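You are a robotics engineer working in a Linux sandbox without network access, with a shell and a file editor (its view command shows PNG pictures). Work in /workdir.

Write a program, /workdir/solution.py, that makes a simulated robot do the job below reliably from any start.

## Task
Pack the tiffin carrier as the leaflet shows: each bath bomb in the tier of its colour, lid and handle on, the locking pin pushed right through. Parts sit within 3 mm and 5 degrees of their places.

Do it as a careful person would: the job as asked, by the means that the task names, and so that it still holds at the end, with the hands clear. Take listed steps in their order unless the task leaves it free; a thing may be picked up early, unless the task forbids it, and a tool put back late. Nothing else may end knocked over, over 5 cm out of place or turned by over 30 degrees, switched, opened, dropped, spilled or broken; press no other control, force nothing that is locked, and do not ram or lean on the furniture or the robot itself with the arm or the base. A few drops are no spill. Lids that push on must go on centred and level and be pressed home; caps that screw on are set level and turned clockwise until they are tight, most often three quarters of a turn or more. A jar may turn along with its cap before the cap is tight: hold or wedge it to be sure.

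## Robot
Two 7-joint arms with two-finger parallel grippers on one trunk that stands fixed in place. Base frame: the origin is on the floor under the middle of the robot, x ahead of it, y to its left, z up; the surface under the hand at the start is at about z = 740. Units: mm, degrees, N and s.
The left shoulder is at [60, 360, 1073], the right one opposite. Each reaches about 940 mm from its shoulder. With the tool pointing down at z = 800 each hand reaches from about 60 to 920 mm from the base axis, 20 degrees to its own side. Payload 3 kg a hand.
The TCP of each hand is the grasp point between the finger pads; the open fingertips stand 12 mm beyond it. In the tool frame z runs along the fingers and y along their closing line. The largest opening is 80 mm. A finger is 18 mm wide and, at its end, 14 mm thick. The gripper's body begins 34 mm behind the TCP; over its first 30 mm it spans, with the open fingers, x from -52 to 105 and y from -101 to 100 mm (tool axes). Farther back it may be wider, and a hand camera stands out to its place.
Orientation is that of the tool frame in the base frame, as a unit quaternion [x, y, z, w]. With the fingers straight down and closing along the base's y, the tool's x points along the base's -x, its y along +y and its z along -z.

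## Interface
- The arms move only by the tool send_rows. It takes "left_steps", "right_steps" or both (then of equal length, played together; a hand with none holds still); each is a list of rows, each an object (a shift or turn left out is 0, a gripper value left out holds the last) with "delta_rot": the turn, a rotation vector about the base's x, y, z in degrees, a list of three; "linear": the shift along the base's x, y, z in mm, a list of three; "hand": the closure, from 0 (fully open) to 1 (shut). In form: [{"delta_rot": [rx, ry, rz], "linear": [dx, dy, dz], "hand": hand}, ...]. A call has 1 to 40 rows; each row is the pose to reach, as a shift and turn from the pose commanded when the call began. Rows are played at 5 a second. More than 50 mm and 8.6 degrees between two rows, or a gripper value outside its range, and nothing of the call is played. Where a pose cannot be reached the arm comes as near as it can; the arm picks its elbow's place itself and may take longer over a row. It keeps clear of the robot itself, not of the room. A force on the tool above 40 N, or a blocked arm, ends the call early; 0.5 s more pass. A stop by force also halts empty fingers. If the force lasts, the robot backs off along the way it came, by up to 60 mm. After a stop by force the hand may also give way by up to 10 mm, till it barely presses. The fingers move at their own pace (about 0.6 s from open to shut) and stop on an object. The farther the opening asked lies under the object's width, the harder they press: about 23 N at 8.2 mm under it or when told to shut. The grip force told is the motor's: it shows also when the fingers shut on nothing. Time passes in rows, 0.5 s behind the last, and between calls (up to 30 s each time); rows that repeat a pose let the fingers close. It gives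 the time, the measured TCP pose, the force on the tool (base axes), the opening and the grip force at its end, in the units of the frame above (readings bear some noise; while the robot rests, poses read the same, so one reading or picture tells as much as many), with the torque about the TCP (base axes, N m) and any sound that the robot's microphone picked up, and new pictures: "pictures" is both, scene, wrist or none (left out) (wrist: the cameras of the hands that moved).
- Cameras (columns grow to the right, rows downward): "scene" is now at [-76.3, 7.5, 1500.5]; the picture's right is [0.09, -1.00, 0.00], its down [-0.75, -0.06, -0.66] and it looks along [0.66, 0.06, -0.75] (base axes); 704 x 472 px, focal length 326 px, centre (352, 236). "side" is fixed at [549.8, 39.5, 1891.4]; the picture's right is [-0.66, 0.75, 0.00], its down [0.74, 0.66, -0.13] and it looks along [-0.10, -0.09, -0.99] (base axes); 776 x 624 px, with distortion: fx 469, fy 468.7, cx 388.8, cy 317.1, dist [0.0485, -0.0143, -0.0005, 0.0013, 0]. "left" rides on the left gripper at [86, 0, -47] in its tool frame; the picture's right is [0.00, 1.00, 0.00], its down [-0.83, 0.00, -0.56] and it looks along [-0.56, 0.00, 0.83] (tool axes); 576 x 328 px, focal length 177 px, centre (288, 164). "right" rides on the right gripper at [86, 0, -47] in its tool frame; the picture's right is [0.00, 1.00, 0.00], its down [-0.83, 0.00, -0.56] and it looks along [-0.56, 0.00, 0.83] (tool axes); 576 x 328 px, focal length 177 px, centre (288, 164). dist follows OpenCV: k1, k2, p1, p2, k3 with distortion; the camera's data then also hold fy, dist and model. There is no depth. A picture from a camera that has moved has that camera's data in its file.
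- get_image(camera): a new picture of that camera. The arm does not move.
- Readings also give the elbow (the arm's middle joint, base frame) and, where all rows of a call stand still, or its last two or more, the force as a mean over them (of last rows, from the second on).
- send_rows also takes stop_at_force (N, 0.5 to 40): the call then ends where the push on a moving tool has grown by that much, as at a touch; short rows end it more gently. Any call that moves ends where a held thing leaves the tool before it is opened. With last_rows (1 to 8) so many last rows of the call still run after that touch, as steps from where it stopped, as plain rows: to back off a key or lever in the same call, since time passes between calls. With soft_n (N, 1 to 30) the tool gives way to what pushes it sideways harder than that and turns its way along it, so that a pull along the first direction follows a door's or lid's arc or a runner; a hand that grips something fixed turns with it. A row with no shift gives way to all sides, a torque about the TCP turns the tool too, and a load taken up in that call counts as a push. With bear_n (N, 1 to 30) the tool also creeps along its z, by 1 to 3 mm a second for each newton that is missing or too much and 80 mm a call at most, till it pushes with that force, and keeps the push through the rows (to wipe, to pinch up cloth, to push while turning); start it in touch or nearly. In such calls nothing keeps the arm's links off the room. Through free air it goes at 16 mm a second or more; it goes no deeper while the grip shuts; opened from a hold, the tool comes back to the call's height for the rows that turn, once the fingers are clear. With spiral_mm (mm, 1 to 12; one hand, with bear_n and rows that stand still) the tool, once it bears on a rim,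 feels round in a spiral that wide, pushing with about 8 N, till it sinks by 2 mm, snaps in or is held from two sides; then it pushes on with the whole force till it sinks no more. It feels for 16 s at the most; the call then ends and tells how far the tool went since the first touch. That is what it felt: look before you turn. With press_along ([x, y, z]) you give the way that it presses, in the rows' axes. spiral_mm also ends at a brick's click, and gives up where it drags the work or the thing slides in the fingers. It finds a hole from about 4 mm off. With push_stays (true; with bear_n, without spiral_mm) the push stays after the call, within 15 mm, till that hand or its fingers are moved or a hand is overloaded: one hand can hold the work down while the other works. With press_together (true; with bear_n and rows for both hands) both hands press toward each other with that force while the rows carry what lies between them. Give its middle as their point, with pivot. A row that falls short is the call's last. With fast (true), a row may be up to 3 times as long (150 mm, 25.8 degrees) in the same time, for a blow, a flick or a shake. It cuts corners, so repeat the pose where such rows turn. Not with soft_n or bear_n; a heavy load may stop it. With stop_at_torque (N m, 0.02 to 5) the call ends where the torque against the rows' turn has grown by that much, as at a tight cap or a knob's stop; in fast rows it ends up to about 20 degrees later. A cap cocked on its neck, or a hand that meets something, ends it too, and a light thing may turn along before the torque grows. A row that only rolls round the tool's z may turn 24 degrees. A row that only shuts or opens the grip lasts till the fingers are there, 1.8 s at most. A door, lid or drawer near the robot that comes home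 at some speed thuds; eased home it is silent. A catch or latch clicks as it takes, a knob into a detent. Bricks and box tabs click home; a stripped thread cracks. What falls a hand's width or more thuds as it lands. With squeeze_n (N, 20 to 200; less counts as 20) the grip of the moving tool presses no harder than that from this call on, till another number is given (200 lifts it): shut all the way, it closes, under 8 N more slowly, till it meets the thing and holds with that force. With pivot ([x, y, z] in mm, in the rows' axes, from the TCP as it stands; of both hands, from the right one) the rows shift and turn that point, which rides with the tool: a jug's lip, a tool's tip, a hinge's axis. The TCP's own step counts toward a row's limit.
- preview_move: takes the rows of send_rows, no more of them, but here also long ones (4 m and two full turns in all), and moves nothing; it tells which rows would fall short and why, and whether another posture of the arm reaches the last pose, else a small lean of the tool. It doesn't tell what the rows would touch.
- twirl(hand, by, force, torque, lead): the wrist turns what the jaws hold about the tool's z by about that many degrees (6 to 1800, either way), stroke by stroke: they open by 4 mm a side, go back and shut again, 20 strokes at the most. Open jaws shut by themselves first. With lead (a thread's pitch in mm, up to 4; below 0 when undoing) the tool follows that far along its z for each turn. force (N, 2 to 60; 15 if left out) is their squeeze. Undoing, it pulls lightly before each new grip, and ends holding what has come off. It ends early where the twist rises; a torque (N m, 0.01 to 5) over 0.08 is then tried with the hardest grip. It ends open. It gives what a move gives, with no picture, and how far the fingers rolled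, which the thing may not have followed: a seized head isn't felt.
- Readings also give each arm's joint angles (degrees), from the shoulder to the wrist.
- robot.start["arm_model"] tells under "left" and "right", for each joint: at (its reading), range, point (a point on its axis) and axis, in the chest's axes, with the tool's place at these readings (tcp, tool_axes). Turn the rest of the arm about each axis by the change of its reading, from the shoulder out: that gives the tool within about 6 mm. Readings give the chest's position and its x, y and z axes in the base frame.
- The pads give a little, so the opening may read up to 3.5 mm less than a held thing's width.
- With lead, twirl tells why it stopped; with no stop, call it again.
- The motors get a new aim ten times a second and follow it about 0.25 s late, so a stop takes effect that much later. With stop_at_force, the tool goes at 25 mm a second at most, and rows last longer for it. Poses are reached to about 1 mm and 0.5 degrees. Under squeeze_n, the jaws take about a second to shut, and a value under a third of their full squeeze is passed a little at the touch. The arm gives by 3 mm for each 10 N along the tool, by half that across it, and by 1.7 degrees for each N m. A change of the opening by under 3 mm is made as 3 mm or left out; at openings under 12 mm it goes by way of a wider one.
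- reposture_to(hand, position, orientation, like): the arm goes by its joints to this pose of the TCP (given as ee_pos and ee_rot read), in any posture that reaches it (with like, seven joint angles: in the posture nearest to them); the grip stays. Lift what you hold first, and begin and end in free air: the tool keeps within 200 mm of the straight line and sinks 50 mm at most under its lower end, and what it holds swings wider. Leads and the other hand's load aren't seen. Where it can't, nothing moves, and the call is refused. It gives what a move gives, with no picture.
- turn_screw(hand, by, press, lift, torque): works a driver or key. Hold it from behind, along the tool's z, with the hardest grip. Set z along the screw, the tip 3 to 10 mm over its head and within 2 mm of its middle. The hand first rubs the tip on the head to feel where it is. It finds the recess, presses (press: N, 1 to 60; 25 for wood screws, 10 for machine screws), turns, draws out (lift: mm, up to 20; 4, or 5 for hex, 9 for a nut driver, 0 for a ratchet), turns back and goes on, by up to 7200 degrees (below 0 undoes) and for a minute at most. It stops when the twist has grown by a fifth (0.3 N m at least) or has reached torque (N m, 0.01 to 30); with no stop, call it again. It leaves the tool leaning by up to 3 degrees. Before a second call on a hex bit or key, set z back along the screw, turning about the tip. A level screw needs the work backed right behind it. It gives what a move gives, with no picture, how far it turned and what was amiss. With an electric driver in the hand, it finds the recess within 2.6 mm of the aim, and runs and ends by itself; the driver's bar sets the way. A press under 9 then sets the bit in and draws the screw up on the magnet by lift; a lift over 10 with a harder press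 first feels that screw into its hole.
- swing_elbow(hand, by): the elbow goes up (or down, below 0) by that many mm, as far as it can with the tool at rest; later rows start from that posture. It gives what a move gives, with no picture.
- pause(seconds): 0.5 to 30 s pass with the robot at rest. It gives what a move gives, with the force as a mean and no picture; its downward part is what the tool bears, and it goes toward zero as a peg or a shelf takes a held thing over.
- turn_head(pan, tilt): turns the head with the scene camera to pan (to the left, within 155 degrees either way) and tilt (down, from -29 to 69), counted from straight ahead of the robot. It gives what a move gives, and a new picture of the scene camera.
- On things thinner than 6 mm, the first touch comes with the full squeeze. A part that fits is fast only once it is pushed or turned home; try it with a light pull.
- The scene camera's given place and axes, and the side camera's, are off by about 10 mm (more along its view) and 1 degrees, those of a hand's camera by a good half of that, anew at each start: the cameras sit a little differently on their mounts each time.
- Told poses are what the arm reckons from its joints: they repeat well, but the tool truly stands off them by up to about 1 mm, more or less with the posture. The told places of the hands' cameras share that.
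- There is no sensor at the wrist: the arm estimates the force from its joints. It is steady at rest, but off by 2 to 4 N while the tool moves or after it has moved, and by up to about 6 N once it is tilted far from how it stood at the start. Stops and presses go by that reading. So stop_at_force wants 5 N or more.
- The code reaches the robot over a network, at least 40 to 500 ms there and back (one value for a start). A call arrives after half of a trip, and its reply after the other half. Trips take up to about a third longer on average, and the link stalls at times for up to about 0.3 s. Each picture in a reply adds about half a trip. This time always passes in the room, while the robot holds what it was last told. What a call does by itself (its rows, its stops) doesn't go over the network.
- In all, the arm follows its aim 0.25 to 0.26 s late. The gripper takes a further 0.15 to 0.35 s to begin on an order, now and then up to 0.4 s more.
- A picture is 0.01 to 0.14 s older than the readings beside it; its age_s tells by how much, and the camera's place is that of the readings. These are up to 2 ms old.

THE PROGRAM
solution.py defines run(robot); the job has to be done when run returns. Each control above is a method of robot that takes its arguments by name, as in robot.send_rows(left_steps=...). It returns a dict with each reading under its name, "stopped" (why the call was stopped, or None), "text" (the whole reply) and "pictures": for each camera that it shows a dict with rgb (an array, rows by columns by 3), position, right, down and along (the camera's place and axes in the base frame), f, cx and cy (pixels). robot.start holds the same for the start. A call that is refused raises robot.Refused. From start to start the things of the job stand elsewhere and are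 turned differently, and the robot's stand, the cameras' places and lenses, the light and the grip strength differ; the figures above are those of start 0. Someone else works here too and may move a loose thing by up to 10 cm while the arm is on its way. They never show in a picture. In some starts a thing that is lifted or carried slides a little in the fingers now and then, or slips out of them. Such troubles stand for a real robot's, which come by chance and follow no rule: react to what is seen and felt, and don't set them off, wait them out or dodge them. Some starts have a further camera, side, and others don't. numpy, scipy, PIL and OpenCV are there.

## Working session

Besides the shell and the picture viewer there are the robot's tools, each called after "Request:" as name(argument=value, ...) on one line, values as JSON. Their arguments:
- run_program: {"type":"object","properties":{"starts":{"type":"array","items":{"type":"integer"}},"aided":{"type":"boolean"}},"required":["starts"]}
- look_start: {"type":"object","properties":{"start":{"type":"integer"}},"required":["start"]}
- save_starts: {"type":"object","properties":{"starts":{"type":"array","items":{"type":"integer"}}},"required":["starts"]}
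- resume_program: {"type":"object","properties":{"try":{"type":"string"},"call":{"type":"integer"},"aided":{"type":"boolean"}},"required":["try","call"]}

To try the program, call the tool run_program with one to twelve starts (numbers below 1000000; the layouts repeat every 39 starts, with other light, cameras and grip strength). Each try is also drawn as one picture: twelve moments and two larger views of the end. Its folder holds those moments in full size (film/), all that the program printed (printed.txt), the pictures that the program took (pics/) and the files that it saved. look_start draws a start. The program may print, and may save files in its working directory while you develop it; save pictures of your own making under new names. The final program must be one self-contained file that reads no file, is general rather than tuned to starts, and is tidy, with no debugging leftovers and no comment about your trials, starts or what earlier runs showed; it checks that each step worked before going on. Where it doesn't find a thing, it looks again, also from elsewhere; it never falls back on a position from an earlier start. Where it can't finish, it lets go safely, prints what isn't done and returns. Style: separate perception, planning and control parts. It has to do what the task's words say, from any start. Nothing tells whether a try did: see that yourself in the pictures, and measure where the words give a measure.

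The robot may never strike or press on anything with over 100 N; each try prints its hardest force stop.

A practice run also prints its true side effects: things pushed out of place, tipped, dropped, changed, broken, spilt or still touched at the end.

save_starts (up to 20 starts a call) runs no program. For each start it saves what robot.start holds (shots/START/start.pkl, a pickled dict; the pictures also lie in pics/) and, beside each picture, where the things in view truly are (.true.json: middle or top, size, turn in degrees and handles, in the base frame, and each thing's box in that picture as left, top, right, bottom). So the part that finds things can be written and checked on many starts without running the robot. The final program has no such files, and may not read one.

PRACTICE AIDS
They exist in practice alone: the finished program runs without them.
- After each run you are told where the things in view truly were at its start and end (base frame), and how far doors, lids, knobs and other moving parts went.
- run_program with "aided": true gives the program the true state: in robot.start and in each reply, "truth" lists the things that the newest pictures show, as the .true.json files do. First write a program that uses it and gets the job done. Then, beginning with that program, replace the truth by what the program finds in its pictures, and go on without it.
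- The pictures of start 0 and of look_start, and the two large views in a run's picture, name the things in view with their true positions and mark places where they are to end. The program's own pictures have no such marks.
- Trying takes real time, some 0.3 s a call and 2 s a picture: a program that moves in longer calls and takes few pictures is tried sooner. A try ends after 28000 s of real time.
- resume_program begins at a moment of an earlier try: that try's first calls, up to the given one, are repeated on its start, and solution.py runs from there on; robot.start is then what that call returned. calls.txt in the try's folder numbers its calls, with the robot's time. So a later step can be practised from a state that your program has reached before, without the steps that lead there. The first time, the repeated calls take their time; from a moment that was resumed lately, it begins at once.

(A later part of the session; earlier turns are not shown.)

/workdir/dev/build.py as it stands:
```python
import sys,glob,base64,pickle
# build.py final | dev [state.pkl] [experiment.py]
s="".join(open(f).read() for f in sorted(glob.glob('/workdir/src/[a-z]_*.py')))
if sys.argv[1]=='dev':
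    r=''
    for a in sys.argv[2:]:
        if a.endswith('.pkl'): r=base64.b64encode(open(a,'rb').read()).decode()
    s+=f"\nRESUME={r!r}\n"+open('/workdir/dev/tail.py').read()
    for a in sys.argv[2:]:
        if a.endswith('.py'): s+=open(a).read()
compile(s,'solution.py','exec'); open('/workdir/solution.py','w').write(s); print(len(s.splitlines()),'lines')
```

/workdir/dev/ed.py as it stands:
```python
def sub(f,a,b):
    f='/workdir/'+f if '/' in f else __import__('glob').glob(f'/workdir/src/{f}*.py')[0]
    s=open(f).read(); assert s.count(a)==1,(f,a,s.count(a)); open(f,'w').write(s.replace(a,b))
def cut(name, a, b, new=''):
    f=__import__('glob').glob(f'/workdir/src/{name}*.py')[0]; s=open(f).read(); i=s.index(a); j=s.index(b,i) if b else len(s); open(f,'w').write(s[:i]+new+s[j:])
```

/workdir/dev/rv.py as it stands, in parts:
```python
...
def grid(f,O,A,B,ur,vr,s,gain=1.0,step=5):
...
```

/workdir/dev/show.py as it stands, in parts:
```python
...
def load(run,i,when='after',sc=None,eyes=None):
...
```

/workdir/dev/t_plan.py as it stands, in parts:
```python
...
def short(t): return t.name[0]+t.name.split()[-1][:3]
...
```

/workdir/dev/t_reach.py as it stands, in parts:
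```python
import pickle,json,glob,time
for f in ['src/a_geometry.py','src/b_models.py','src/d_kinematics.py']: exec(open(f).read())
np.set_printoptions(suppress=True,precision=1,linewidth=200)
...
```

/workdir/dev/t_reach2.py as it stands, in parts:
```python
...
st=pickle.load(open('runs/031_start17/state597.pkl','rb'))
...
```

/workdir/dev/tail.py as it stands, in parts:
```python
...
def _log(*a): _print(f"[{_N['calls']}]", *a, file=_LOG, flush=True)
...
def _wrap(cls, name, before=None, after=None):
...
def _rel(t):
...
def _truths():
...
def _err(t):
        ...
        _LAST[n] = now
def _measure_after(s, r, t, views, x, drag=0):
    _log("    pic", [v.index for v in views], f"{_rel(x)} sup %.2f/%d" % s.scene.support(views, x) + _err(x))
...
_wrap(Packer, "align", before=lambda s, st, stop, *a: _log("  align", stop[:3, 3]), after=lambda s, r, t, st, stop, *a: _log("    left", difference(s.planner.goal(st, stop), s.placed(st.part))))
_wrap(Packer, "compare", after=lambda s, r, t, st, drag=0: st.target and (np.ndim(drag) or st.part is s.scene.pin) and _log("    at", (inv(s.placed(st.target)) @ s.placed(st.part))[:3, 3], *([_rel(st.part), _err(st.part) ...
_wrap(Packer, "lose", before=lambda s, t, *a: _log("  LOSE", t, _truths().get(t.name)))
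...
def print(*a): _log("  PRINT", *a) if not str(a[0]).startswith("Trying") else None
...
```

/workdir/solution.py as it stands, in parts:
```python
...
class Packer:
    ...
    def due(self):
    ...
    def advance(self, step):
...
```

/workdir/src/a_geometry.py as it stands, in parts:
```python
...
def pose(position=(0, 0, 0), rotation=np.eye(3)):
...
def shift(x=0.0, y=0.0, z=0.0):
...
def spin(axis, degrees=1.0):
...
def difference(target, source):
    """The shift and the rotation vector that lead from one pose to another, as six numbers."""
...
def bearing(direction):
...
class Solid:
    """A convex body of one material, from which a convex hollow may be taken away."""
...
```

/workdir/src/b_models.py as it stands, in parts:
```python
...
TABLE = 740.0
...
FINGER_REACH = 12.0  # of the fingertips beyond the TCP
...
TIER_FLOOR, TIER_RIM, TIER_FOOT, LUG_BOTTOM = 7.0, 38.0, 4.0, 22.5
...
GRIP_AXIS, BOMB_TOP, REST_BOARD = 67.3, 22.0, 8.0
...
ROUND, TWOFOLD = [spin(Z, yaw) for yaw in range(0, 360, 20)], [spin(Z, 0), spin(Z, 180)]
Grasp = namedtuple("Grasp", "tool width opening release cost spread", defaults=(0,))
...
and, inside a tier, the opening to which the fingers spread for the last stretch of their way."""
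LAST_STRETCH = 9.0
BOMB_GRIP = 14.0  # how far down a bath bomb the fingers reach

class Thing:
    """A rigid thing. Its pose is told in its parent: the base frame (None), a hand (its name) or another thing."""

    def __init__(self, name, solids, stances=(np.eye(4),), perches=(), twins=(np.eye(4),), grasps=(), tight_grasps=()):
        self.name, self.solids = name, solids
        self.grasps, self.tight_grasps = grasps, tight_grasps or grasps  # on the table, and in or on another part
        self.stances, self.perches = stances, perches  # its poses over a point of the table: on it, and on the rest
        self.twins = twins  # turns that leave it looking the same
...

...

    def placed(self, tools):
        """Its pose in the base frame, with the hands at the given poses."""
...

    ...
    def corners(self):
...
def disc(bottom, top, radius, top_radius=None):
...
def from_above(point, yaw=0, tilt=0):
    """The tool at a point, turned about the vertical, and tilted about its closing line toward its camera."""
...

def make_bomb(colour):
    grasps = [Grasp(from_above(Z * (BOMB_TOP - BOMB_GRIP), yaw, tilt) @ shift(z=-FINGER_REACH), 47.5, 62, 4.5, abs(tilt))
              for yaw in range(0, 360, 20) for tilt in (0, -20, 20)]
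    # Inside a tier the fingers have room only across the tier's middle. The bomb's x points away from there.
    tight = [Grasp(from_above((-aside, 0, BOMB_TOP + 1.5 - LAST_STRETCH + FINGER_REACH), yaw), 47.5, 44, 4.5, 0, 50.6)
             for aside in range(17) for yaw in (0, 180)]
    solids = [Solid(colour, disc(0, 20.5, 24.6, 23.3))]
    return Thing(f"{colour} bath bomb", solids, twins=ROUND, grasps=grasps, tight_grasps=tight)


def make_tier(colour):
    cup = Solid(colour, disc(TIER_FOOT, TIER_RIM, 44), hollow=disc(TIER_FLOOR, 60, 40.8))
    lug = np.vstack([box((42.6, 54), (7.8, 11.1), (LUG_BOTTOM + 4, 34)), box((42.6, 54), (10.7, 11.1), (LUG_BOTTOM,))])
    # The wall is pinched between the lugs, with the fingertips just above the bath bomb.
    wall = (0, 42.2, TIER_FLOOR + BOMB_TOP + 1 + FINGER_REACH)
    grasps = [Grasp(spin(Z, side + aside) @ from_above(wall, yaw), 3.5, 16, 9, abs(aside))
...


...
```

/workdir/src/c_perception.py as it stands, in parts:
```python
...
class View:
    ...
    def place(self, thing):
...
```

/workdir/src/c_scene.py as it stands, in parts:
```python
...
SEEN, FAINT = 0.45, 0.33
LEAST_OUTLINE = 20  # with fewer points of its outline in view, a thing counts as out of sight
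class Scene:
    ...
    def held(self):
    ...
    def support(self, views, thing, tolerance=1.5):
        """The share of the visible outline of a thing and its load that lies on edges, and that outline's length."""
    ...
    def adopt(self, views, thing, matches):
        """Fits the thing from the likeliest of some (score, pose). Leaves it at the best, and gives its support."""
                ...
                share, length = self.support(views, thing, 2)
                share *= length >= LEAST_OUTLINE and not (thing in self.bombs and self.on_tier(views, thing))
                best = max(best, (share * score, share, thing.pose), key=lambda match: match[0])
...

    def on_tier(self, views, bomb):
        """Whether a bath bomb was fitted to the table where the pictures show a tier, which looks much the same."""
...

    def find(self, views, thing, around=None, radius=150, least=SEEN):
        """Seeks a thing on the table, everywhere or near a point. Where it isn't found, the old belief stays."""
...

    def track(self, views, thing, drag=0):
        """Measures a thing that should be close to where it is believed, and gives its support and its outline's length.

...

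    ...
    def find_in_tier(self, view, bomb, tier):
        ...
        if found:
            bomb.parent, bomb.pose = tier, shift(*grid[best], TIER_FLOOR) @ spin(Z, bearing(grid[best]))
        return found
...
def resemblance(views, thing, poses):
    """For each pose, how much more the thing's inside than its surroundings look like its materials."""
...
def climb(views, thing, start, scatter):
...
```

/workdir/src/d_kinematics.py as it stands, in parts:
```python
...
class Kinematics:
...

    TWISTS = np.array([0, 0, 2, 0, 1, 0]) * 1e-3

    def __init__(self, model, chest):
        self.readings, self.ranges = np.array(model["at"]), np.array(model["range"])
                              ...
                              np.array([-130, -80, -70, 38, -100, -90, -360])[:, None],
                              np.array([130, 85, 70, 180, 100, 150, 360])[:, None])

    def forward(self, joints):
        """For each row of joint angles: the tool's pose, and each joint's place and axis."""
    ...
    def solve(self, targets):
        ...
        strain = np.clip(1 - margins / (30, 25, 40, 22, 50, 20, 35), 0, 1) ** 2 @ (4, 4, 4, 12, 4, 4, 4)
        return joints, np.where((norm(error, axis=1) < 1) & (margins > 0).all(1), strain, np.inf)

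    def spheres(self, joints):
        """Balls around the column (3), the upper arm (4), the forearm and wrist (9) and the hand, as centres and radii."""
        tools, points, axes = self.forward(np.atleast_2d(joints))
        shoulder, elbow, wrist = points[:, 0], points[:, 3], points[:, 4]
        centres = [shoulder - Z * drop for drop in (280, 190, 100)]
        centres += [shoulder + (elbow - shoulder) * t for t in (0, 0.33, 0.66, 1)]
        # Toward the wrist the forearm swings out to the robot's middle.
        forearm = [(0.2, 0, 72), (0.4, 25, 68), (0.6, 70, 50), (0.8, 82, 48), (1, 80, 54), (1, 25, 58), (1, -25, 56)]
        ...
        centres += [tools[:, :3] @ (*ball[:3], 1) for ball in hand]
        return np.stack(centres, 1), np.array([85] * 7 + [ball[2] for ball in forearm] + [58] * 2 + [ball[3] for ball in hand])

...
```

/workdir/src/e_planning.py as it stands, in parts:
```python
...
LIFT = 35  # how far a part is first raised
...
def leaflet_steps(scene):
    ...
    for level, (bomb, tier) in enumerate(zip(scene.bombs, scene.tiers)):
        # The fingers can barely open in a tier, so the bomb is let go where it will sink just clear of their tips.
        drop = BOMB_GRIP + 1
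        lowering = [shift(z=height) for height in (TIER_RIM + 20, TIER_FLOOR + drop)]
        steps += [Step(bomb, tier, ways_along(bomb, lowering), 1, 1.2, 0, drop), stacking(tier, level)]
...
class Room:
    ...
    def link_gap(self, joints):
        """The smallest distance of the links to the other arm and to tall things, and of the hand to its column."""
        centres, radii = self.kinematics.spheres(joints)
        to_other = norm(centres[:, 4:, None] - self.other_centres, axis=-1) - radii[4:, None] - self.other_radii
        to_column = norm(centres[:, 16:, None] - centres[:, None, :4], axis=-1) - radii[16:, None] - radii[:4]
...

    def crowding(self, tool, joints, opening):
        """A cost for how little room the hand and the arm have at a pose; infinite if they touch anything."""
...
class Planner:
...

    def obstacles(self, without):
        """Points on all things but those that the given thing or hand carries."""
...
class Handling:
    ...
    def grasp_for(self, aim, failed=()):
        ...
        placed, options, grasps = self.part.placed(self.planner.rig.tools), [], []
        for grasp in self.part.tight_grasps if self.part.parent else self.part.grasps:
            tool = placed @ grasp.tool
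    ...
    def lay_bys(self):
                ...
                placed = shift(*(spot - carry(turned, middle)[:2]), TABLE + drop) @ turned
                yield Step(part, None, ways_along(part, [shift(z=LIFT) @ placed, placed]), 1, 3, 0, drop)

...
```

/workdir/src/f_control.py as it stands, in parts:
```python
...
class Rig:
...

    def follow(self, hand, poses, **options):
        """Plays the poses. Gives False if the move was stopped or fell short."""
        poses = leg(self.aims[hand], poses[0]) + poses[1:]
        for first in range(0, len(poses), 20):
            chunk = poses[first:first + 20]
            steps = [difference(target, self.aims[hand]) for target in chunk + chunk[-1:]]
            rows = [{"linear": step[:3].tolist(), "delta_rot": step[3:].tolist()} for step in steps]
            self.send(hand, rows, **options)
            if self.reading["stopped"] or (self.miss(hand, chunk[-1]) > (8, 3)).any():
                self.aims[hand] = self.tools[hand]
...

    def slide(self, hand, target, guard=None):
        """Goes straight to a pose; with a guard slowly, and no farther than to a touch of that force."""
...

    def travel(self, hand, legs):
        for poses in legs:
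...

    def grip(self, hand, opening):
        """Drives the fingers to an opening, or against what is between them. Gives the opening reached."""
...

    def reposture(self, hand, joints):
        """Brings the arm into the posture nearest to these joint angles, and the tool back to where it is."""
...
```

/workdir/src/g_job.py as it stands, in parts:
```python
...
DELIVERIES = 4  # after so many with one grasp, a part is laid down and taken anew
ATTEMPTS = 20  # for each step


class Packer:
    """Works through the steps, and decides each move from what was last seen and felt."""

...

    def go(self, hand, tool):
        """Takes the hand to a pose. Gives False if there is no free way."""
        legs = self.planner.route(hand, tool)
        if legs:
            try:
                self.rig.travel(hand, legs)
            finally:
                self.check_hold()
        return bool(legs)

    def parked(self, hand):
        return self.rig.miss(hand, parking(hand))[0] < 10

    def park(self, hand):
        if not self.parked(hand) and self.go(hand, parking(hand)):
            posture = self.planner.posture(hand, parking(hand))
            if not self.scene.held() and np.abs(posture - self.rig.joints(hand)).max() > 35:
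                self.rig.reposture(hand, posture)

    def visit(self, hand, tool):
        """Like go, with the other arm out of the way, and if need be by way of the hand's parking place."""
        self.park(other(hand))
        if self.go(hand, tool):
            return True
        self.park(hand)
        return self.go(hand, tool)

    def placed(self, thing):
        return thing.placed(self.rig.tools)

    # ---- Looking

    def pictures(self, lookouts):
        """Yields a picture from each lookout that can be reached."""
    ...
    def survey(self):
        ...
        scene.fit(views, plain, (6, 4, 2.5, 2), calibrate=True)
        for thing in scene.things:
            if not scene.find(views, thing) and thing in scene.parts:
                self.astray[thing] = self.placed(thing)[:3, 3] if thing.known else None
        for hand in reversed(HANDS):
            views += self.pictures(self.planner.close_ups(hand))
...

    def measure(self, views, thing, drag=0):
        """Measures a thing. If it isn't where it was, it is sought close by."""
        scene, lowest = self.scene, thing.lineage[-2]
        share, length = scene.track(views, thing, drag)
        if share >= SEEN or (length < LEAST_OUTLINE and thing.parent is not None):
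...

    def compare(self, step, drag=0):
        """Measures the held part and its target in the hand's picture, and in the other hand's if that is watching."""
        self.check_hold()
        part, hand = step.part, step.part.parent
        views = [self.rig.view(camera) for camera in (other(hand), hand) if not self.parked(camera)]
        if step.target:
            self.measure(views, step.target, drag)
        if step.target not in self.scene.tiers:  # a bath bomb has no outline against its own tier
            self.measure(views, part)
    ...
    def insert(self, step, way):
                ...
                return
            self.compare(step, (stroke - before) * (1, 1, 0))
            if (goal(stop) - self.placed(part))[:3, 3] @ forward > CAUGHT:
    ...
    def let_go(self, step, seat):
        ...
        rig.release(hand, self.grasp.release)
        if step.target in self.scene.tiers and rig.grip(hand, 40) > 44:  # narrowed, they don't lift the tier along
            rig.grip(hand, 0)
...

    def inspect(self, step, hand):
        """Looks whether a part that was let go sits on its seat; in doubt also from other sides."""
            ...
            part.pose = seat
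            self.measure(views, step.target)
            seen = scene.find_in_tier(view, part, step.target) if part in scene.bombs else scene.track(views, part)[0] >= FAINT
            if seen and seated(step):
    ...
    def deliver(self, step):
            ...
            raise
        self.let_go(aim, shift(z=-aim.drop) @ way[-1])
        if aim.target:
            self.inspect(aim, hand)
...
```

```bash
cd /workdir && cat > dev/x1.py <<'EOF'
def experiment(p):
    rig, sc = p.rig, p.scene; hand = "left"; bomb, tier = sc.bombs[0], sc.tiers[0]
    def truth(tag):
        rig.view(hand); t = _truths(); b, ti = t["green bath bomb"], t["green tier"]
        _log(tag, "bomb", b["centre"], b["tilt"], "tier", ti["centre"], ti["yaw"], "tool", rig.tools[hand][:3, 3], "F", np.array(rig.reading[hand + "_contact_force"]))
        return np.array(b["centre"], float), np.array(ti["centre"], float)
    rig.grip(hand, 0)
    R = pose(rotation=rig.tools[hand][:3, :3]); yaw = bearing(-R[:, 0])
    b, ti = truth("start")
    for force, want in ((6, (0, 0)), (4, (10, 0)), (3, (0, 0)), (8, (-8, 8)), (5, (0, 0)), (5, (0, -15)), (5, (0, 0))):
        top = from_above((b[0], b[1], TABLE + 29 + 12 + 3), yaw)
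        rig.slide(hand, shift(z=25) @ top); rig.slide(hand, top, 8)
        d = np.r_[ti[:2] + want - b[:2], 0]
        rows = [{"linear": [0, 0, 0]}] * 8 + [{"linear": (d * k / 8).tolist()} for k in (1, 2, 3, 4, 5, 6, 7, 8, 8, 8)]
        rig.send(hand, rows, bear_n=force); _log("  dragged", force, d, rig.tools[hand][:3, 3] - top[:3, 3], np.array(rig.reading[hand + "_contact_force"]), rig.reading["clock"])
        rig.aims[hand] = rig.tools[hand]
        rig.slide(hand, shift(z=45) @ rig.aims[hand])
        b, ti = truth(f"after {force} want {want}")
    p.finish = lambda: None
EOF
python dev/build.py dev runs/031_start17/state88.pkl dev/x1.py
```

```text
1867 lines
```

Request:
resume_program(try="031_start17", call=92, aided=true)

```text
start 17: the program ran to its end; ended at 275 s after 37 calls; force stops 0; side effects: none; picture: runs/034_start17/film.png
truly, at the start (base frame, mm): tiffin frame middle [490.0, 141.0, 834.0], turned -1.0 degrees; green tier middle [614.0, 412.0, 759.0], turned 136.0 degrees; green bath bomb middle [366.0, -14.0, 751.0], turned -70.0 degrees; yellow tier middle [370.0, 284.0, 759.0], turned -47.0 degrees; yellow bath bomb middle [457.0, -226.0, 751.0], turned 158.0 degrees; pink tier middle [636.0, 110.0, 759.0], turned 39.0 degrees; pink bath bomb middle [393.0, -129.0, 751.0], turned -84.0 degrees; blue tier middle [383.0, 423.0, 759.0], turned -8.0 degrees; blue bath bomb middle [485.0, -1.0, 751.0], turned -15.0 degrees; tiffin lid middle [606.0, -227.0, 755.0], turned 72.0 degrees; tiffin handle middle [639.0, -53.0, 786.0], turned -87.0 degrees; locking pin middle [597.0, -59.0, 763.0], turned -87.0 degrees; handle rest middle [619.0, -55.0, 752.0], turned -87.0 degrees; leaflet middle [848.0, 86.0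, 873.0], turned -84.0 degrees
truly, at the end (base frame, mm): tiffin frame middle [490.0, 141.0, 834.0], turned -1.0 degrees; green tier middle [625.0, 418.0, 759.0], turned 136.0 degrees; green bath bomb middle [624.0, 416.0, 758.0], turned -76.0 degrees; yellow tier middle [370.0, 284.0, 759.0], turned -47.0 degrees; yellow bath bomb middle [457.0, -226.0, 751.0], turned 158.0 degrees; pink tier middle [636.0, 110.0, 759.0], turned 39.0 degrees; pink bath bomb middle [393.0, -129.0, 751.0], turned -84.0 degrees; blue tier middle [383.0, 423.0, 759.0], turned -8.0 degrees; blue bath bomb middle [485.0, -1.0, 751.0], turned -15.0 degrees; tiffin lid middle [606.0, -227.0, 755.0], turned 72.0 degrees; tiffin handle middle [639.0, -53.0, 786.0], turned -87.0 degrees; locking pin middle [597.0, -59.0, 763.0], turned -87.0 degrees; leaflet middle [848.0, 86.0, 873.0], turned -84.0 degrees
calls 125 pics 8 undone [green bath bomb, green tier, yellow bath bomb] troubles [] moves ['95:green tier:8', '100:green tier:8', '110:green tier:12', '120:green tier:11']
```

```bash
cd /workdir && grep -v "slide\|TRUEMOVE" runs/034_start17/log.txt | sed -E 's/ +/ /g' | cut -c1-170
```

```text
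[89] grip left 0 -> 0.0 33.2
[90] start bomb [606.0, 410.0, 758.0] 0 tier [614.0, 412.0, 759.0] 136.0 tool [606.2 410.2 828.4] F [ 0.6 0.5 -0.3]
[93] dragged 6 [8. 2. 0.] [ 8.2 2. -3.1] [-1.4 -0.4 6.8] 220.8
[95] after 6 want (0, 0) bomb [614.0, 412.0, 758.0] 0 tier [622.0, 414.0, 759.0] 136.0 tool [613.3 412.3 822.7] F [ 1.4 0. -0.9]
[98] dragged 4 [18. 2. 0.] [17.1 2.6 -3.2] [-1.6 -0.5 4.1] 229.5
[100] after 4 want (10, 0) bomb [630.0, 415.0, 758.0] 0 tier [630.0, 416.0, 759.0] 136.0 tool [631.4 413.9 825. ] F [ 0.6 -0.2 0.1]
[103] dragged 3 [0. 1. 0.] [ 0. 0.6 -2.9] [0.4 0.4 3.3] 238.2
[105] after 3 want (0, 0) bomb [630.0, 415.0, 758.0] 0 tier [630.0, 417.0, 759.0] 136.0 tool [630.7 415.6 825.2] F [ 0.8 -0.6 -1.2]
[108] dragged 8 [-8. 10. 0.] [-6.6 9.6 -3. ] [ 0.7 -2.2 8.4] 247.0
[110] after 8 want (-8, 8) bomb [623.0, 426.0, 758.0] 0 tier [623.0, 427.0, 759.0] 136.0 tool [622.7 424.7 822.1] F [ 0.3 -1. -1.6]
[113] dragged 5 [0. 1. 0.] [-1. 1.1 -2.8] [0.6 0.3 4.4] 255.7
[115] after 5 want (0, 0) bomb [623.0, 426.0, 758.0] 0 tier [623.0, 427.0, 759.0] 136.0 tool [621.8 427.3 824.8] F [ 2.1 -0.3 0.4]
[118] dragged 5 [ 0. -14. 0.] [ -0.2 -13.2 -2.9] [0.7 2.7 5.1] 264.4
[120] after 5 want (0, -15) bomb [623.0, 414.0, 758.0] 0 tier [624.0, 416.0, 759.0] 136.0 tool [622.5 412.2 824. ] F [ 0.8 0.5 -0.7]
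[123] dragged 5 [1. 2. 0.] [ 1.7 1.5 -3.1] [-0.4 -0.2 6.1] 273.0
[125] after 5 want (0, 0) bomb [624.0, 416.0, 758.0] 0 tier [625.0, 418.0, 759.0] 136.0 tool [623.7 415.9 824.1] F [ 0.3 -0.3 0. ]
```

```bash
cd /workdir && cat > /tmp/ed2.py <<'EOF'
exec(open('dev/ed.py').read())
# models
sub('b_models', 'BOMB_GRIP = 14.0  # how far down a bath bomb the fingers reach', 'BOMB_GRIP = 13.0  # how far down a bath bomb the fingers reach')
sub('b_models', 'twins=(np.eye(4),), grasps=(), tight_grasps=()):', 'twins=(np.eye(4),), grasps=()):')
sub('b_models', '''        self.name, self.solids = name, solids
        self.grasps, self.tight_grasps = grasps, tight_grasps or grasps  # on the table, and in or on another part
''', '''        self.name, self.solids, self.grasps = name, solids, grasps
''')
cut('b_models', 'def make_bomb(colour):', 'def make_tier(', '''def make_bomb(colour):
    grasps = [Grasp(from_above(Z * (BOMB_TOP - BOMB_GRIP), yaw, tilt) @ shift(z=-FINGER_REACH), 47.5, 62, 3.1, abs(tilt))
              for yaw in range(0, 360, 20) for tilt in (0, -20, 20)]
    return Thing(f"{colour} bath bomb", [Solid(colour, disc(0, 20.5, 24.6, 23.3))], twins=ROUND, grasps=grasps)


def grasps_in_tier(bomb):
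    """Inside a tier the fingers have room only across its middle, square to the way that the bath bomb lies off it."""
    middle = Z * (TIER_FLOOR + BOMB_TOP + 2.5 - LAST_STRETCH + FINGER_REACH)
    return [Grasp(inv(bomb.pose) @ from_above(middle, bearing(bomb.pose[:, 3]) + yaw), 47.5, 44, 3.1, 0, 51.4) for yaw in (0, 180)]


''')
sub('b_models', 'LAST_STRETCH = 9.0', 'LAST_STRETCH = 10.0')
sub('b_models', 'TIER_FLOOR + BOMB_TOP + 1 + FINGER_REACH)', 'TIER_FLOOR + BOMB_TOP + 2.3 + FINGER_REACH)')
# perception
sub('c_scene', "bomb.parent, bomb.pose = tier, shift(*grid[best], TIER_FLOOR) @ spin(Z, bearing(grid[best]))", "bomb.parent, bomb.pose = tier, shift(*grid[best], TIER_FLOOR)")
sub('c_scene', "share *= length >= LEAST_OUTLINE and not (thing in self.bombs and self.on_tier(views, thing))", "share *= length >= LEAST_OUTLINE and not self.mistaken(views, thing, share)")
cut('c_scene', '    def on_tier(self', '    def find(self', '''    def mistaken(self, views, thing, share):
        """Whether a round part was fitted to a spot of the table where the pictures show another that looks much the same."""
        radii = {part: np.ptp(part.corners[:, 1]) / 2 for part in (*self.bombs, *self.tiers, self.frame)
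                 if part.known and part.parent is None}
        return thing in radii and any(
            rival is not thing and norm((rival.pose - thing.pose)[:2, 3]) < radius + radii[thing] - 8
            and self.support(views, rival, 3)[0] >= max(SEEN, 0.8 * share) for rival, radius in radii.items())

''')
sub('c_scene', '    def track(self', '''    def find_leaflet(self, views):
        """The leaflet stands behind the work and faces the robot. Its white alone doesn't tell it from a wall."""
        spots = np.array([shift(x, y, TABLE) @ spin(Z, yaw)
                          for x in range(600, 1000, 20) for y in range(-400, 401, 40) for yaw in range(-120, -59, 10)])
        starts = spots[np.argsort(-resemblance(views, self.leaflet, spots))[:3]]
        self.adopt(views, self.leaflet, [climb(views, self.leaflet, start, scatter_on_table) for start in starts])

    def track(self''')
sub('g_job', '''        for thing in scene.things:
            if not scene.find(views, thing) and thing in scene.parts:
                self.astray[thing] = self.placed(thing)[:3, 3] if thing.known else None
''', '''        for part in scene.parts:
            if not scene.find(views, part):
                self.astray[part] = self.placed(part)[:3, 3] if part.known else None
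        scene.find(views, scene.rest)
        scene.find_leaflet(views)
''')
# kinematics
sub('d_kinematics', '''    TWISTS = np.array([0, 0, 2, 0, 1, 0]) * 1e-3
''', '''    TWISTS = np.array([0, 0, 2, 0, 1, 0]) * 1e-3
    COLUMN, MOVING, FOREARM, HAND = slice(0, 6), slice(6, None), slice(13, 20), slice(20, None)  # of the spheres
''')
sub('d_kinematics', '''                              np.array([130, 85, 70, 180, 100, 150, 360])[:, None])
''', '''                              np.array([130, 85, 70, 180, 100, 150, 360])[:, None])
        self.doubtful = []  # poses of which the real arm fell short
''')
sub('d_kinematics', '''        return joints, np.where((norm(error''', '''        for doubt in self.doubtful:
            strain += 20 * (norm((targets - doubt)[:, :3] * (100, 100, 100, 1), axis=(1, 2)) < 25)
        return joints, np.where((norm(error''')
sub('d_kinematics', '''    def spheres(self, joints):
        """Balls around the column (3), the upper arm (4), the forearm and wrist (9) and the hand, as centres and radii."""
''', '''    def elbow_height(self, joints):
        return self.forward(joints[None])[1][0, 3, 2]

    def spheres(self, joints):
        """Balls around the column, the upper arm, the forearm, the wrist and the hand, as centres and radii."""
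''')
sub('d_kinematics', '''        centres += [shoulder + (elbow - shoulder) * t for t in (0, 0.33, 0.66, 1)]
''', '''        centres += [shoulder + axes[:, 1] * side for side in (-60, 0, 60)]
        centres += [shoulder + (elbow - shoulder) * t for t in (0.33, 0.66)]
        centres += [elbow + axes[:, 3] * side for side in (-30, 0, 30)]
''')
sub('d_kinematics', 'np.array([85] * 7 + ', 'np.array([85] * 11 + ')
# planning
cut('e_planning', '        centres, radii = self.kinematics.spheres(joints)\n        to_other', '    def crowding(', '''        arm = self.kinematics
        centres, radii = arm.spheres(joints)

        def gap(links, others, other_radii):
            return (norm(centres[:, links, None] - others, axis=-1) - radii[links, None] - other_radii).min(initial=np.inf)

        return min(gap(arm.MOVING, self.other_centres, self.other_radii), gap(arm.FOREARM, self.tall_points, ELBOW_PLAY),
                   gap(arm.HAND, centres[:, None, arm.COLUMN], radii[arm.COLUMN]))

''')
sub('e_planning', '''        # The fingers can barely open in a tier, so the bomb is let go where it will sink just clear of their tips.
        drop = BOMB_GRIP + 1
''', '''        drop = BOMB_GRIP / 2  # deeper in the tier the fingers would have no room to open
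''')
sub('e_planning', 'for grasp in self.part.tight_grasps if self.part.parent else self.part.grasps:', 'for grasp in grasps_in_tier(self.part) if self.part.parent in self.planner.scene.tiers else self.part.grasps:')
sub('e_planning', '''    def obstacles(self, without):''', '''    def twist(self, hand):
        """By how many degrees the arm has drifted from the posture that is planned with, and by how many mm its elbow sank."""
        arm, joints, planned = self.kinematics[hand], self.rig.joints(hand), self.posture(hand, self.rig.tools[hand])
        return np.abs(planned - joints).max(), arm.elbow_height(planned) - arm.elbow_height(joints)

    def obstacles(self, without):''')
sub('e_planning', '''                yield Step(part, None, ways_along(part, [shift(z=LIFT) @ placed, placed]), 1, 3, 0, drop)''',
 '''                yield Step(part, None, ways_along(part, [shift(z=LIFT) @ placed, placed]), 1, 3, 0, drop)''')
# control
cut('f_control', '    def follow(self', '    def slide(self', '''    def follow(self, hand, poses, **options):
        """Plays the poses. Gives False if the move was stopped or fell short."""
        steps = [difference(target, self.aims[hand]) for target in leg(self.aims[hand], poses[0]) + poses[1:] + poses[-1:]]
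        self.send(hand, [{"linear": step[:3].tolist(), "delta_rot": step[3:].tolist()} for step in steps], **options)
        arrived = not self.reading["stopped"] and (self.miss(hand, poses[-1]) <= (8, 3)).all()
        self.aims[hand] = poses[-1] if arrived else self.tools[hand]
        return arrived

''')
cut('f_control', '    def travel(self', '    def grip(self', '')
cut('f_control', '    def reposture(self', None, '''    def rearrange(self, control, hand, **arguments):
        """Changes the arm's posture by one of the robot's own controls, if it can."""
        with suppress(self.robot.Refused):
            self.reading = control(hand=hand, **arguments)
            self.aims[hand] = self.tools[hand]

    def raise_elbow(self, hand, height):
        self.rearrange(self.robot.swing_elbow, hand, by=float(height))

    def reposture(self, hand, joints):
        """Brings the arm into the posture nearest to these joint angles, and the tool back to where it is."""
        tool = self.tools[hand]
        self.rearrange(self.robot.reposture_to, hand, position=tool[:3, 3].tolist(), like=joints.tolist(),
                       orientation=Rotation.from_matrix(tool[:3, :3]).as_quat().tolist())
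''')
# job
cut('g_job', '    def go(self', '    def placed(self', '''    def go(self, hand, tool):
        """Takes the hand to a pose. Gives False if there is no free way."""
        rig, legs = self.rig, self.planner.route(hand, tool)
        if not legs:
            return False
        for stretch in (poses[first:first + STRETCH] for poses in legs for first in range(0, len(poses), STRETCH)):
            arrived, stopped = rig.follow(hand, stretch), rig.reading["stopped"]
            self.check_hold()
            if (sag := self.planner.twist(hand)[1]) > SAG:
                rig.raise_elbow(hand, sag)
            if not arrived:
                self.planner.kinematics[hand].doubtful.append(tool)
                raise Trouble(f"the {hand} arm didn't get there: {stopped or 'it fell short'}")
        rig.trim(hand, tool)
        return True

    def parked(self, hand):
        return self.rig.miss(hand, parking(hand))[0] < 10

    def park(self, hand):
        """Takes the hand up and aside, where its arm has room to untwist."""
        if (self.parked(hand) or self.go(hand, parking(hand))) and self.planner.twist(hand)[0] > TWISTED / 2:
            self.rig.reposture(hand, self.planner.posture(hand, parking(hand)))

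    def visit(self, hand, tool):
        """Like go, with the other arm out of the way, and if need be by way of the hand's parking place."""
        self.park(other(hand))
        if self.planner.twist(hand)[0] < TWISTED * (1.5 if self.scene.held() else 1) and self.go(hand, tool):
            return True
        self.park(hand)
        return self.go(hand, tool)

''')
sub('g_job', 'ATTEMPTS = 20  # for each step\n', '''ATTEMPTS = 20  # for each step
STRETCH = 14  # after so many rows of a route the grip and the posture are checked
SAG = 12.0  # an elbow that has sunk this far is swung up again
TWISTED = 70.0  # an arm that has drifted this far from its planned posture is parked and set anew
''')
sub('g_job', '''    def compare(self, step, drag=0):
        """Measures the held part and its target in the hand's picture, and in the other hand's if that is watching."""
''', '''    def compare(self, step, stroke=None):
        """Measures the held part and its target in the hand's picture, and in the other hand's if that is watching.

        After a guided stroke the target can't be far: the part may at most have dragged it along."""
''')
sub('g_job', '''        if step.target:
            self.measure(views, step.target, drag)
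''', '''        if step.target and stroke is None:
            self.measure(views, step.target)
        elif step.target:
            self.scene.track(views, step.target, stroke * (1, 1, 0))
''')
sub('g_job', 'self.compare(step, (stroke - before) * (1, 1, 0))', 'self.compare(step, stroke - before)')
sub('g_job', 'def measure(self, views, thing, drag=0):', 'def measure(self, views, thing):')
sub('g_job', 'share, length = scene.track(views, thing, drag)', 'share, length = scene.track(views, thing)')
sub('g_job', '''            self.measure(views, step.target)
            seen =''', '''            (self.measure if len(views) > 1 else scene.track)(views, step.target)
            seen =''')
cut('g_job', '        if step.target in self.scene.tiers and rig.grip(hand, 40)', '    def inspect(', '''        tool = rig.aims[hand]
        if step.target in self.scene.tiers:  # there is so little room that the bomb or the tier may come along
            rig.slide(hand, backed_off(tool, 12))
            if rig.grip(hand, 40) > 44:
                rig.grip(hand, 0)
                part.pose = part.gripped = inv(self.grasp.tool) @ shift(z=-step.drop)
                raise Trouble(f"the {part} stayed in the fingers")
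        part.parent, part.pose = step.target, seat
        rig.slide(hand, backed_off(tool))

''')
sub('g_job', "        self.let_go(aim, shift(z=-aim.drop) @ way[-1])\n", "        self.let_go(aim, shift(z=-aim.drop) @ (aim.ways[0] if part is self.scene.pin and not aim.target else way)[-1])\n")
EOF
python /tmp/ed2.py && python - <<'EOF'
s=open('/workdir/dev/tail.py').read()
s=s.replace('def _measure_after(s, r, t, views, x, drag=0):','def _measure_after(s, r, t, views, x):')
s=s.replace('''after=lambda s, r, t, st, drag=0: st.target and (np.ndim(drag) or st.part is s.scene.pin) and _log("    at", (inv(s.placed(st.target)) @ s.placed(st.part))[:3, 3], *([_rel(st.part), _err(st.part), _err(st.target)] if st.part is s.scene.pin else []))''','''after=lambda s, r, t, st, drag=None: st.target and (np.ndim(drag) or st.part is s.scene.pin) and _log("    at", (inv(s.placed(st.target)) @ s.placed(st.part))[:3, 3], _err(st.target), *([_rel(st.part), _err(st.part)] if st.part is s.scene.pin else []))''')
s+='''_wrap(Rig, "raise_elbow", after=lambda s, r, t, h, by: _log("    elbow", h, round(by), np.array(_P[0].planner.twist(h)), s.joints(h).round().astype(int)))
'''
open('/workdir/dev/tail.py','w').write(s)
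EOF
python dev/t_reach2.py >/dev/null 2>&1; python dev/build.py dev && python dev/t_reach2.py | sed -n '15,34p' | cut -c1-100
cat > dev/t_leaf2.py <<'EOF'
import sys; args=sys.argv[1:]; sys.argv=['x']
exec(open('/workdir/dev/show.py').read())
for run in args:
    v,sc,eyes=load(run,20,'before'); RR=pickle.load(open(f'runs/{run}/views.pkl','rb'))
    for e in eyes.values(): e.correction=e.correction@pose((1,-1,1))@spin(X,.2)
    views=[load(run,i,sc=sc,eyes=eyes)[0] for i in range(1,13)]
    t=next(R['truth']['leaflet'] for R in RR if 'leaflet' in R['truth'])
    L=sc.leaflet; L.pose=None; t0=time.time(); sc.find_leaflet(views)
    print(run,((L.pose@[0,78,0,1])[:2]-t['centre'][:2]).round(),round(bearing(L.pose[:,0])-t['yaw']),'%.2f/%d'%sc.support(views,L,2),'%.0fs'%(time.time()-t0))
EOF
python dev/t_leaf2.py 031_start{17,21,11,15,18,23} 030_start{8,7,13,24,37,38} 027_start{1,2,4,5,6} 028_start{16,30} 026_start3
```

```text
1884 lines
21 [ 172.3  179.1 1043.7] 55 | 3 [  71.2  301.2 1073.2] 85 21.0
18 [ 154.1  141.3 1073.8] 58 | 3 [  71.2  301.2 1073.2] 85 37.0
20 [ 138.6  201.3 1088. ] 55 | 4 [  60.   360.1 1073.2] 85 38.0
[[ 182.1  112.1 1101. ]
 [ 182.1  112.1 1101. ]
 [ 225.8  144.   973.4]] [-0.8 -0.4 -0.4]
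20 [ 122.1  183.9 1104.6] 55 | 3 [  71.2  301.2 1073.2] 85 -8.0
21 [ 160.9  172.7 1060.2] 55 | 3 [  71.2  301.2 1073.2] 85 17.0
23 [201.8 223.3 995.3] 42 | 3 [  71.2  301.2 1073.2] 85 44.0
19 [ 174.   147.  1103.2] 58 | 3 [  71.2  301.2 1073.2] 85 45.0
[[ 174.3   98.4 1106.9]
 [ 174.3   98.4 1106.9]
 [ 222.4  155.   990. ]] [-0.7 -0.5 -0.5]
20 [ 122.9  133.3 1111.5] 55 | 3 [  71.2  301.2 1073.2] 85 40.0
23 [ 202.   199.8 1015.8] 42 | 3 [  71.2  301.2 1073.2] 85 48.0
21 [ 161.5  134.  1065.6] 55 | 3 [  71.2  301.2 1073.2] 85 50.0
22 [ 203.3  134.8 1015.8] 55 | 3 [  71.2  301.2 1073.2] 85 80.0
[[ 191.6   60.7 1105.5]
 [ 191.6   60.7 1105.5]
 [ 222.6  135.2  992.8]] [-0.6 -0.6 -0.5]
031_start17 [-16.  -1.] 0 0.74/829 2s
031_start21 [-17.   5.] 0 0.70/734 2s
031_start11 [-19.  -0.] 0 0.72/1014 2s
031_start15 [-17.  -2.] 0 0.75/882 2s
031_start18 [-17.   0.] 0 0.68/841 1s
031_start23 [-17.   0.] 0 0.70/901 1s
030_start8 [-15.   0.] 0 0.71/617 2s
030_start7 [-18.  -2.] 0 0.70/952 2s
030_start13 [-16.  -0.] 0 0.75/758 1s
030_start24 [-18.   1.] 0 0.72/934 1s
030_start37 [ 196. -468.] -2 0.52/343 1s
030_start38 [-17.  -0.] 0 0.71/653 1s
027_start1 [-18.   1.] 0 0.72/922 2s
027_start2 [-18.   1.] 0 0.70/944 2s
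027_start4 [-17.   1.] 0 0.75/918 2s
027_start5 [-18.   1.] 0 0.76/843 1s
027_start6 [-16.  -2.] 0 0.75/482 1s
028_start16 [-17.  -0.] 0 0.71/917 2s
028_start30 [-16.   2.] 1 0.70/471 1s
026_start3 [-17.   2.] 0 0.73/475 1s
```

```bash
cd /workdir && cat > /tmp/t.py <<'EOF'
import sys; sys.argv=['x']
exec(open('/workdir/dev/show.py').read())
run='030_start37'
v,sc,eyes=load(run,20,'before'); RR=pickle.load(open(f'runs/{run}/views.pkl','rb'))
views=[load(run,i,sc=sc,eyes=eyes)[0] for i in range(1,13)]
L=sc.leaflet; print(L.pose[:2,3],bearing(L.pose[:,0]),resemblance(views,L,L.pose[None]),sc.support(views,L,2))
spots = np.array([shift(x, y, TABLE) @ spin(Z, yaw) for x in range(600, 1000, 20) for y in range(-400, 401, 40) for yaw in range(-120, -59, 10)])
s=resemblance(views,L,spots)
for k in np.argsort(-s)[:8]: print(spots[k][:2,3],round(bearing(spots[k][:,0])),s[k].round(2))
T=[[x for x in json.load(open(f)) if 'leaflet' in str(x)] for f in []]
EOF
python /tmp/t.py; python - <<'EOF'
import glob,json
out=set()
for d in glob.glob('/workdir/shots/*'):
    for f in glob.glob(d+'/**/*.true.json',recursive=True):
        t=json.load(open(f)); t=t.get('things',t) if isinstance(t,dict) else t
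        for x in t:
            if x['name']=='leaflet': out.add((*map(int,x['centre'][:2]),int(x['yaw'])))
import numpy as np; a=np.array(sorted(out)); print(len(a),a.min(0),a.max(0))
EOF
```

```text
[767.22 133.87] -87.96007712525792 [3.15] (np.float64(0.6932599724896836), 722)
[780. 120.] -90 2.04
[780. 160.] -90 1.94
[780.  40.] -90 1.9
[780.  80.] -90 1.86
[780. -40.] -90 1.8
[780.   0.] -90 1.66
[780. 120.] -80 1.57
[ 980. -320.] -90 1.49
34 [ 754  -96 -101] [919 253 -82]
```

```bash
cd /workdir && python - <<'EOF'
exec(open('dev/ed.py').read())
sub('c_scene', "for x in range(600, 1000, 20) for y in range(-400, 401, 40) for yaw in range(-120, -59, 10)])", "for x in range(600, 950, 7) for y in range(-300, 401, 50) for yaw in range(-114, -65, 4)])")
EOF
python dev/t_leaf2.py 031_start{17,21,11,15,18,23} 030_start{8,7,13,24,37,38} 027_start{1,2,4,5,6} 028_start{16,30,37} 026_start3 | tr '\n' ';'; python dev/build.py dev runs/031_start17/state88.pkl; cat >> solution.py <<'EOF'
def experiment(p):
    for k in range(7):
        step = p.due()
        if step.part is p.scene.bombs[1]: break
        try: p.advance(step)
        except Trouble: pass
    p.finish = lambda: None
EOF
```

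```text
031_start17 [-16.  -1.] 0 0.74/830 3s;031_start21 [-17.   5.] 0 0.70/734 3s;031_start11 [-19.  -0.] 0 0.72/1014 3s;031_start15 [-17.  -2.] 0 0.75/881 3s;031_start18 [-17.   0.] 0 0.68/841 2s;031_start23 [-17.   0.] 0 0.70/897 3s;030_start8 [-15.   0.] 0 0.71/617 2s;030_start7 [-18.  -2.] 0 0.70/950 2s;030_start13 [-16.  -0.] 0 0.75/758 2s;030_start24 [-18.   1.] 0 0.72/935 2s;030_start37 [-19.  -0.] 0 0.69/728 2s;030_start38 [-17.  -0.] 0 0.71/653 2s;027_start1 [-18.   1.] 0 0.72/921 2s;027_start2 [-18.   1.] 0 0.70/944 2s;027_start4 [-17.   1.] 0 0.75/919 2s;027_start5 [-18.   1.] 0 0.76/843 2s;027_start6 [-16.  -2.] 0 0.75/482 2s;028_start16 [-17.  -0.] 0 0.71/917 2s;028_start30 [-16.   2.] 1 0.70/471 2s;028_start37 [-19.  -0.] 0 0.70/724 2s;026_start3 [-17.   2.] 0 0.73/473 2s;1884 lines
```

Request:
resume_program(try="031_start17", call=92, aided=true)

```text
start 17: the program ran to its end; ended at 304 s after 57 calls; force stops 0; side effects: none; picture: runs/035_start17/film.png
truly, at the start (base frame, mm): tiffin frame middle [490.0, 141.0, 834.0], turned -1.0 degrees; green tier middle [614.0, 412.0, 759.0], turned 136.0 degrees; green bath bomb middle [366.0, -14.0, 751.0], turned -70.0 degrees; yellow tier middle [370.0, 284.0, 759.0], turned -47.0 degrees; yellow bath bomb middle [457.0, -226.0, 751.0], turned 158.0 degrees; pink tier middle [636.0, 110.0, 759.0], turned 39.0 degrees; pink bath bomb middle [393.0, -129.0, 751.0], turned -84.0 degrees; blue tier middle [383.0, 423.0, 759.0], turned -8.0 degrees; blue bath bomb middle [485.0, -1.0, 751.0], turned -15.0 degrees; tiffin lid middle [606.0, -227.0, 755.0], turned 72.0 degrees; tiffin handle middle [639.0, -53.0, 786.0], turned -87.0 degrees; locking pin middle [597.0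, -59.0, 763.0], turned -87.0 degrees; handle rest middle [619.0, -55.0, 752.0], turned -87.0 degrees; leaflet middle [848.0, 86.0, 873.0], turned -84.0 degrees
truly, at the end (base frame, mm): tiffin frame middle [490.0, 141.0, 834.0], turned -1.0 degrees; green tier middle [635.0, 426.0, 759.0], turned 134.0 degrees; green bath bomb middle [361.0, 0.0, 751.0], turned -72.0 degrees; yellow tier middle [370.0, 284.0, 759.0], turned -47.0 degrees; yellow bath bomb middle [457.0, -226.0, 751.0], turned 158.0 degrees; pink tier middle [636.0, 110.0, 759.0], turned 39.0 degrees; pink bath bomb middle [393.0, -129.0, 751.0], turned -84.0 degrees; blue tier middle [383.0, 423.0, 759.0], turned -8.0 degrees; blue bath bomb middle [485.0, -1.0, 751.0], turned -15.0 degrees; tiffin lid middle [606.0, -227.0, 755.0], turned 72.0 degrees; tiffin handle middle [639.0, -53.0, 786.0], turned -87.0 degrees; locking pin middle [597.0, -59.0, 763.0], turned -87.0 degrees; handle rest middle [619.0, -55.0, 752.0], turned -87.0 degrees
calls 145 pics 16 undone [green bath bomb, green tier, yellow bath bomb] troubles ['97:green bomb has moved', '113:green bomb is caught', "117:green bomb isn't over its place", '126:green bomb is caught', '134:green bomb is caught'] moves ['117:green tier:18', '130:green tier:4']
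```

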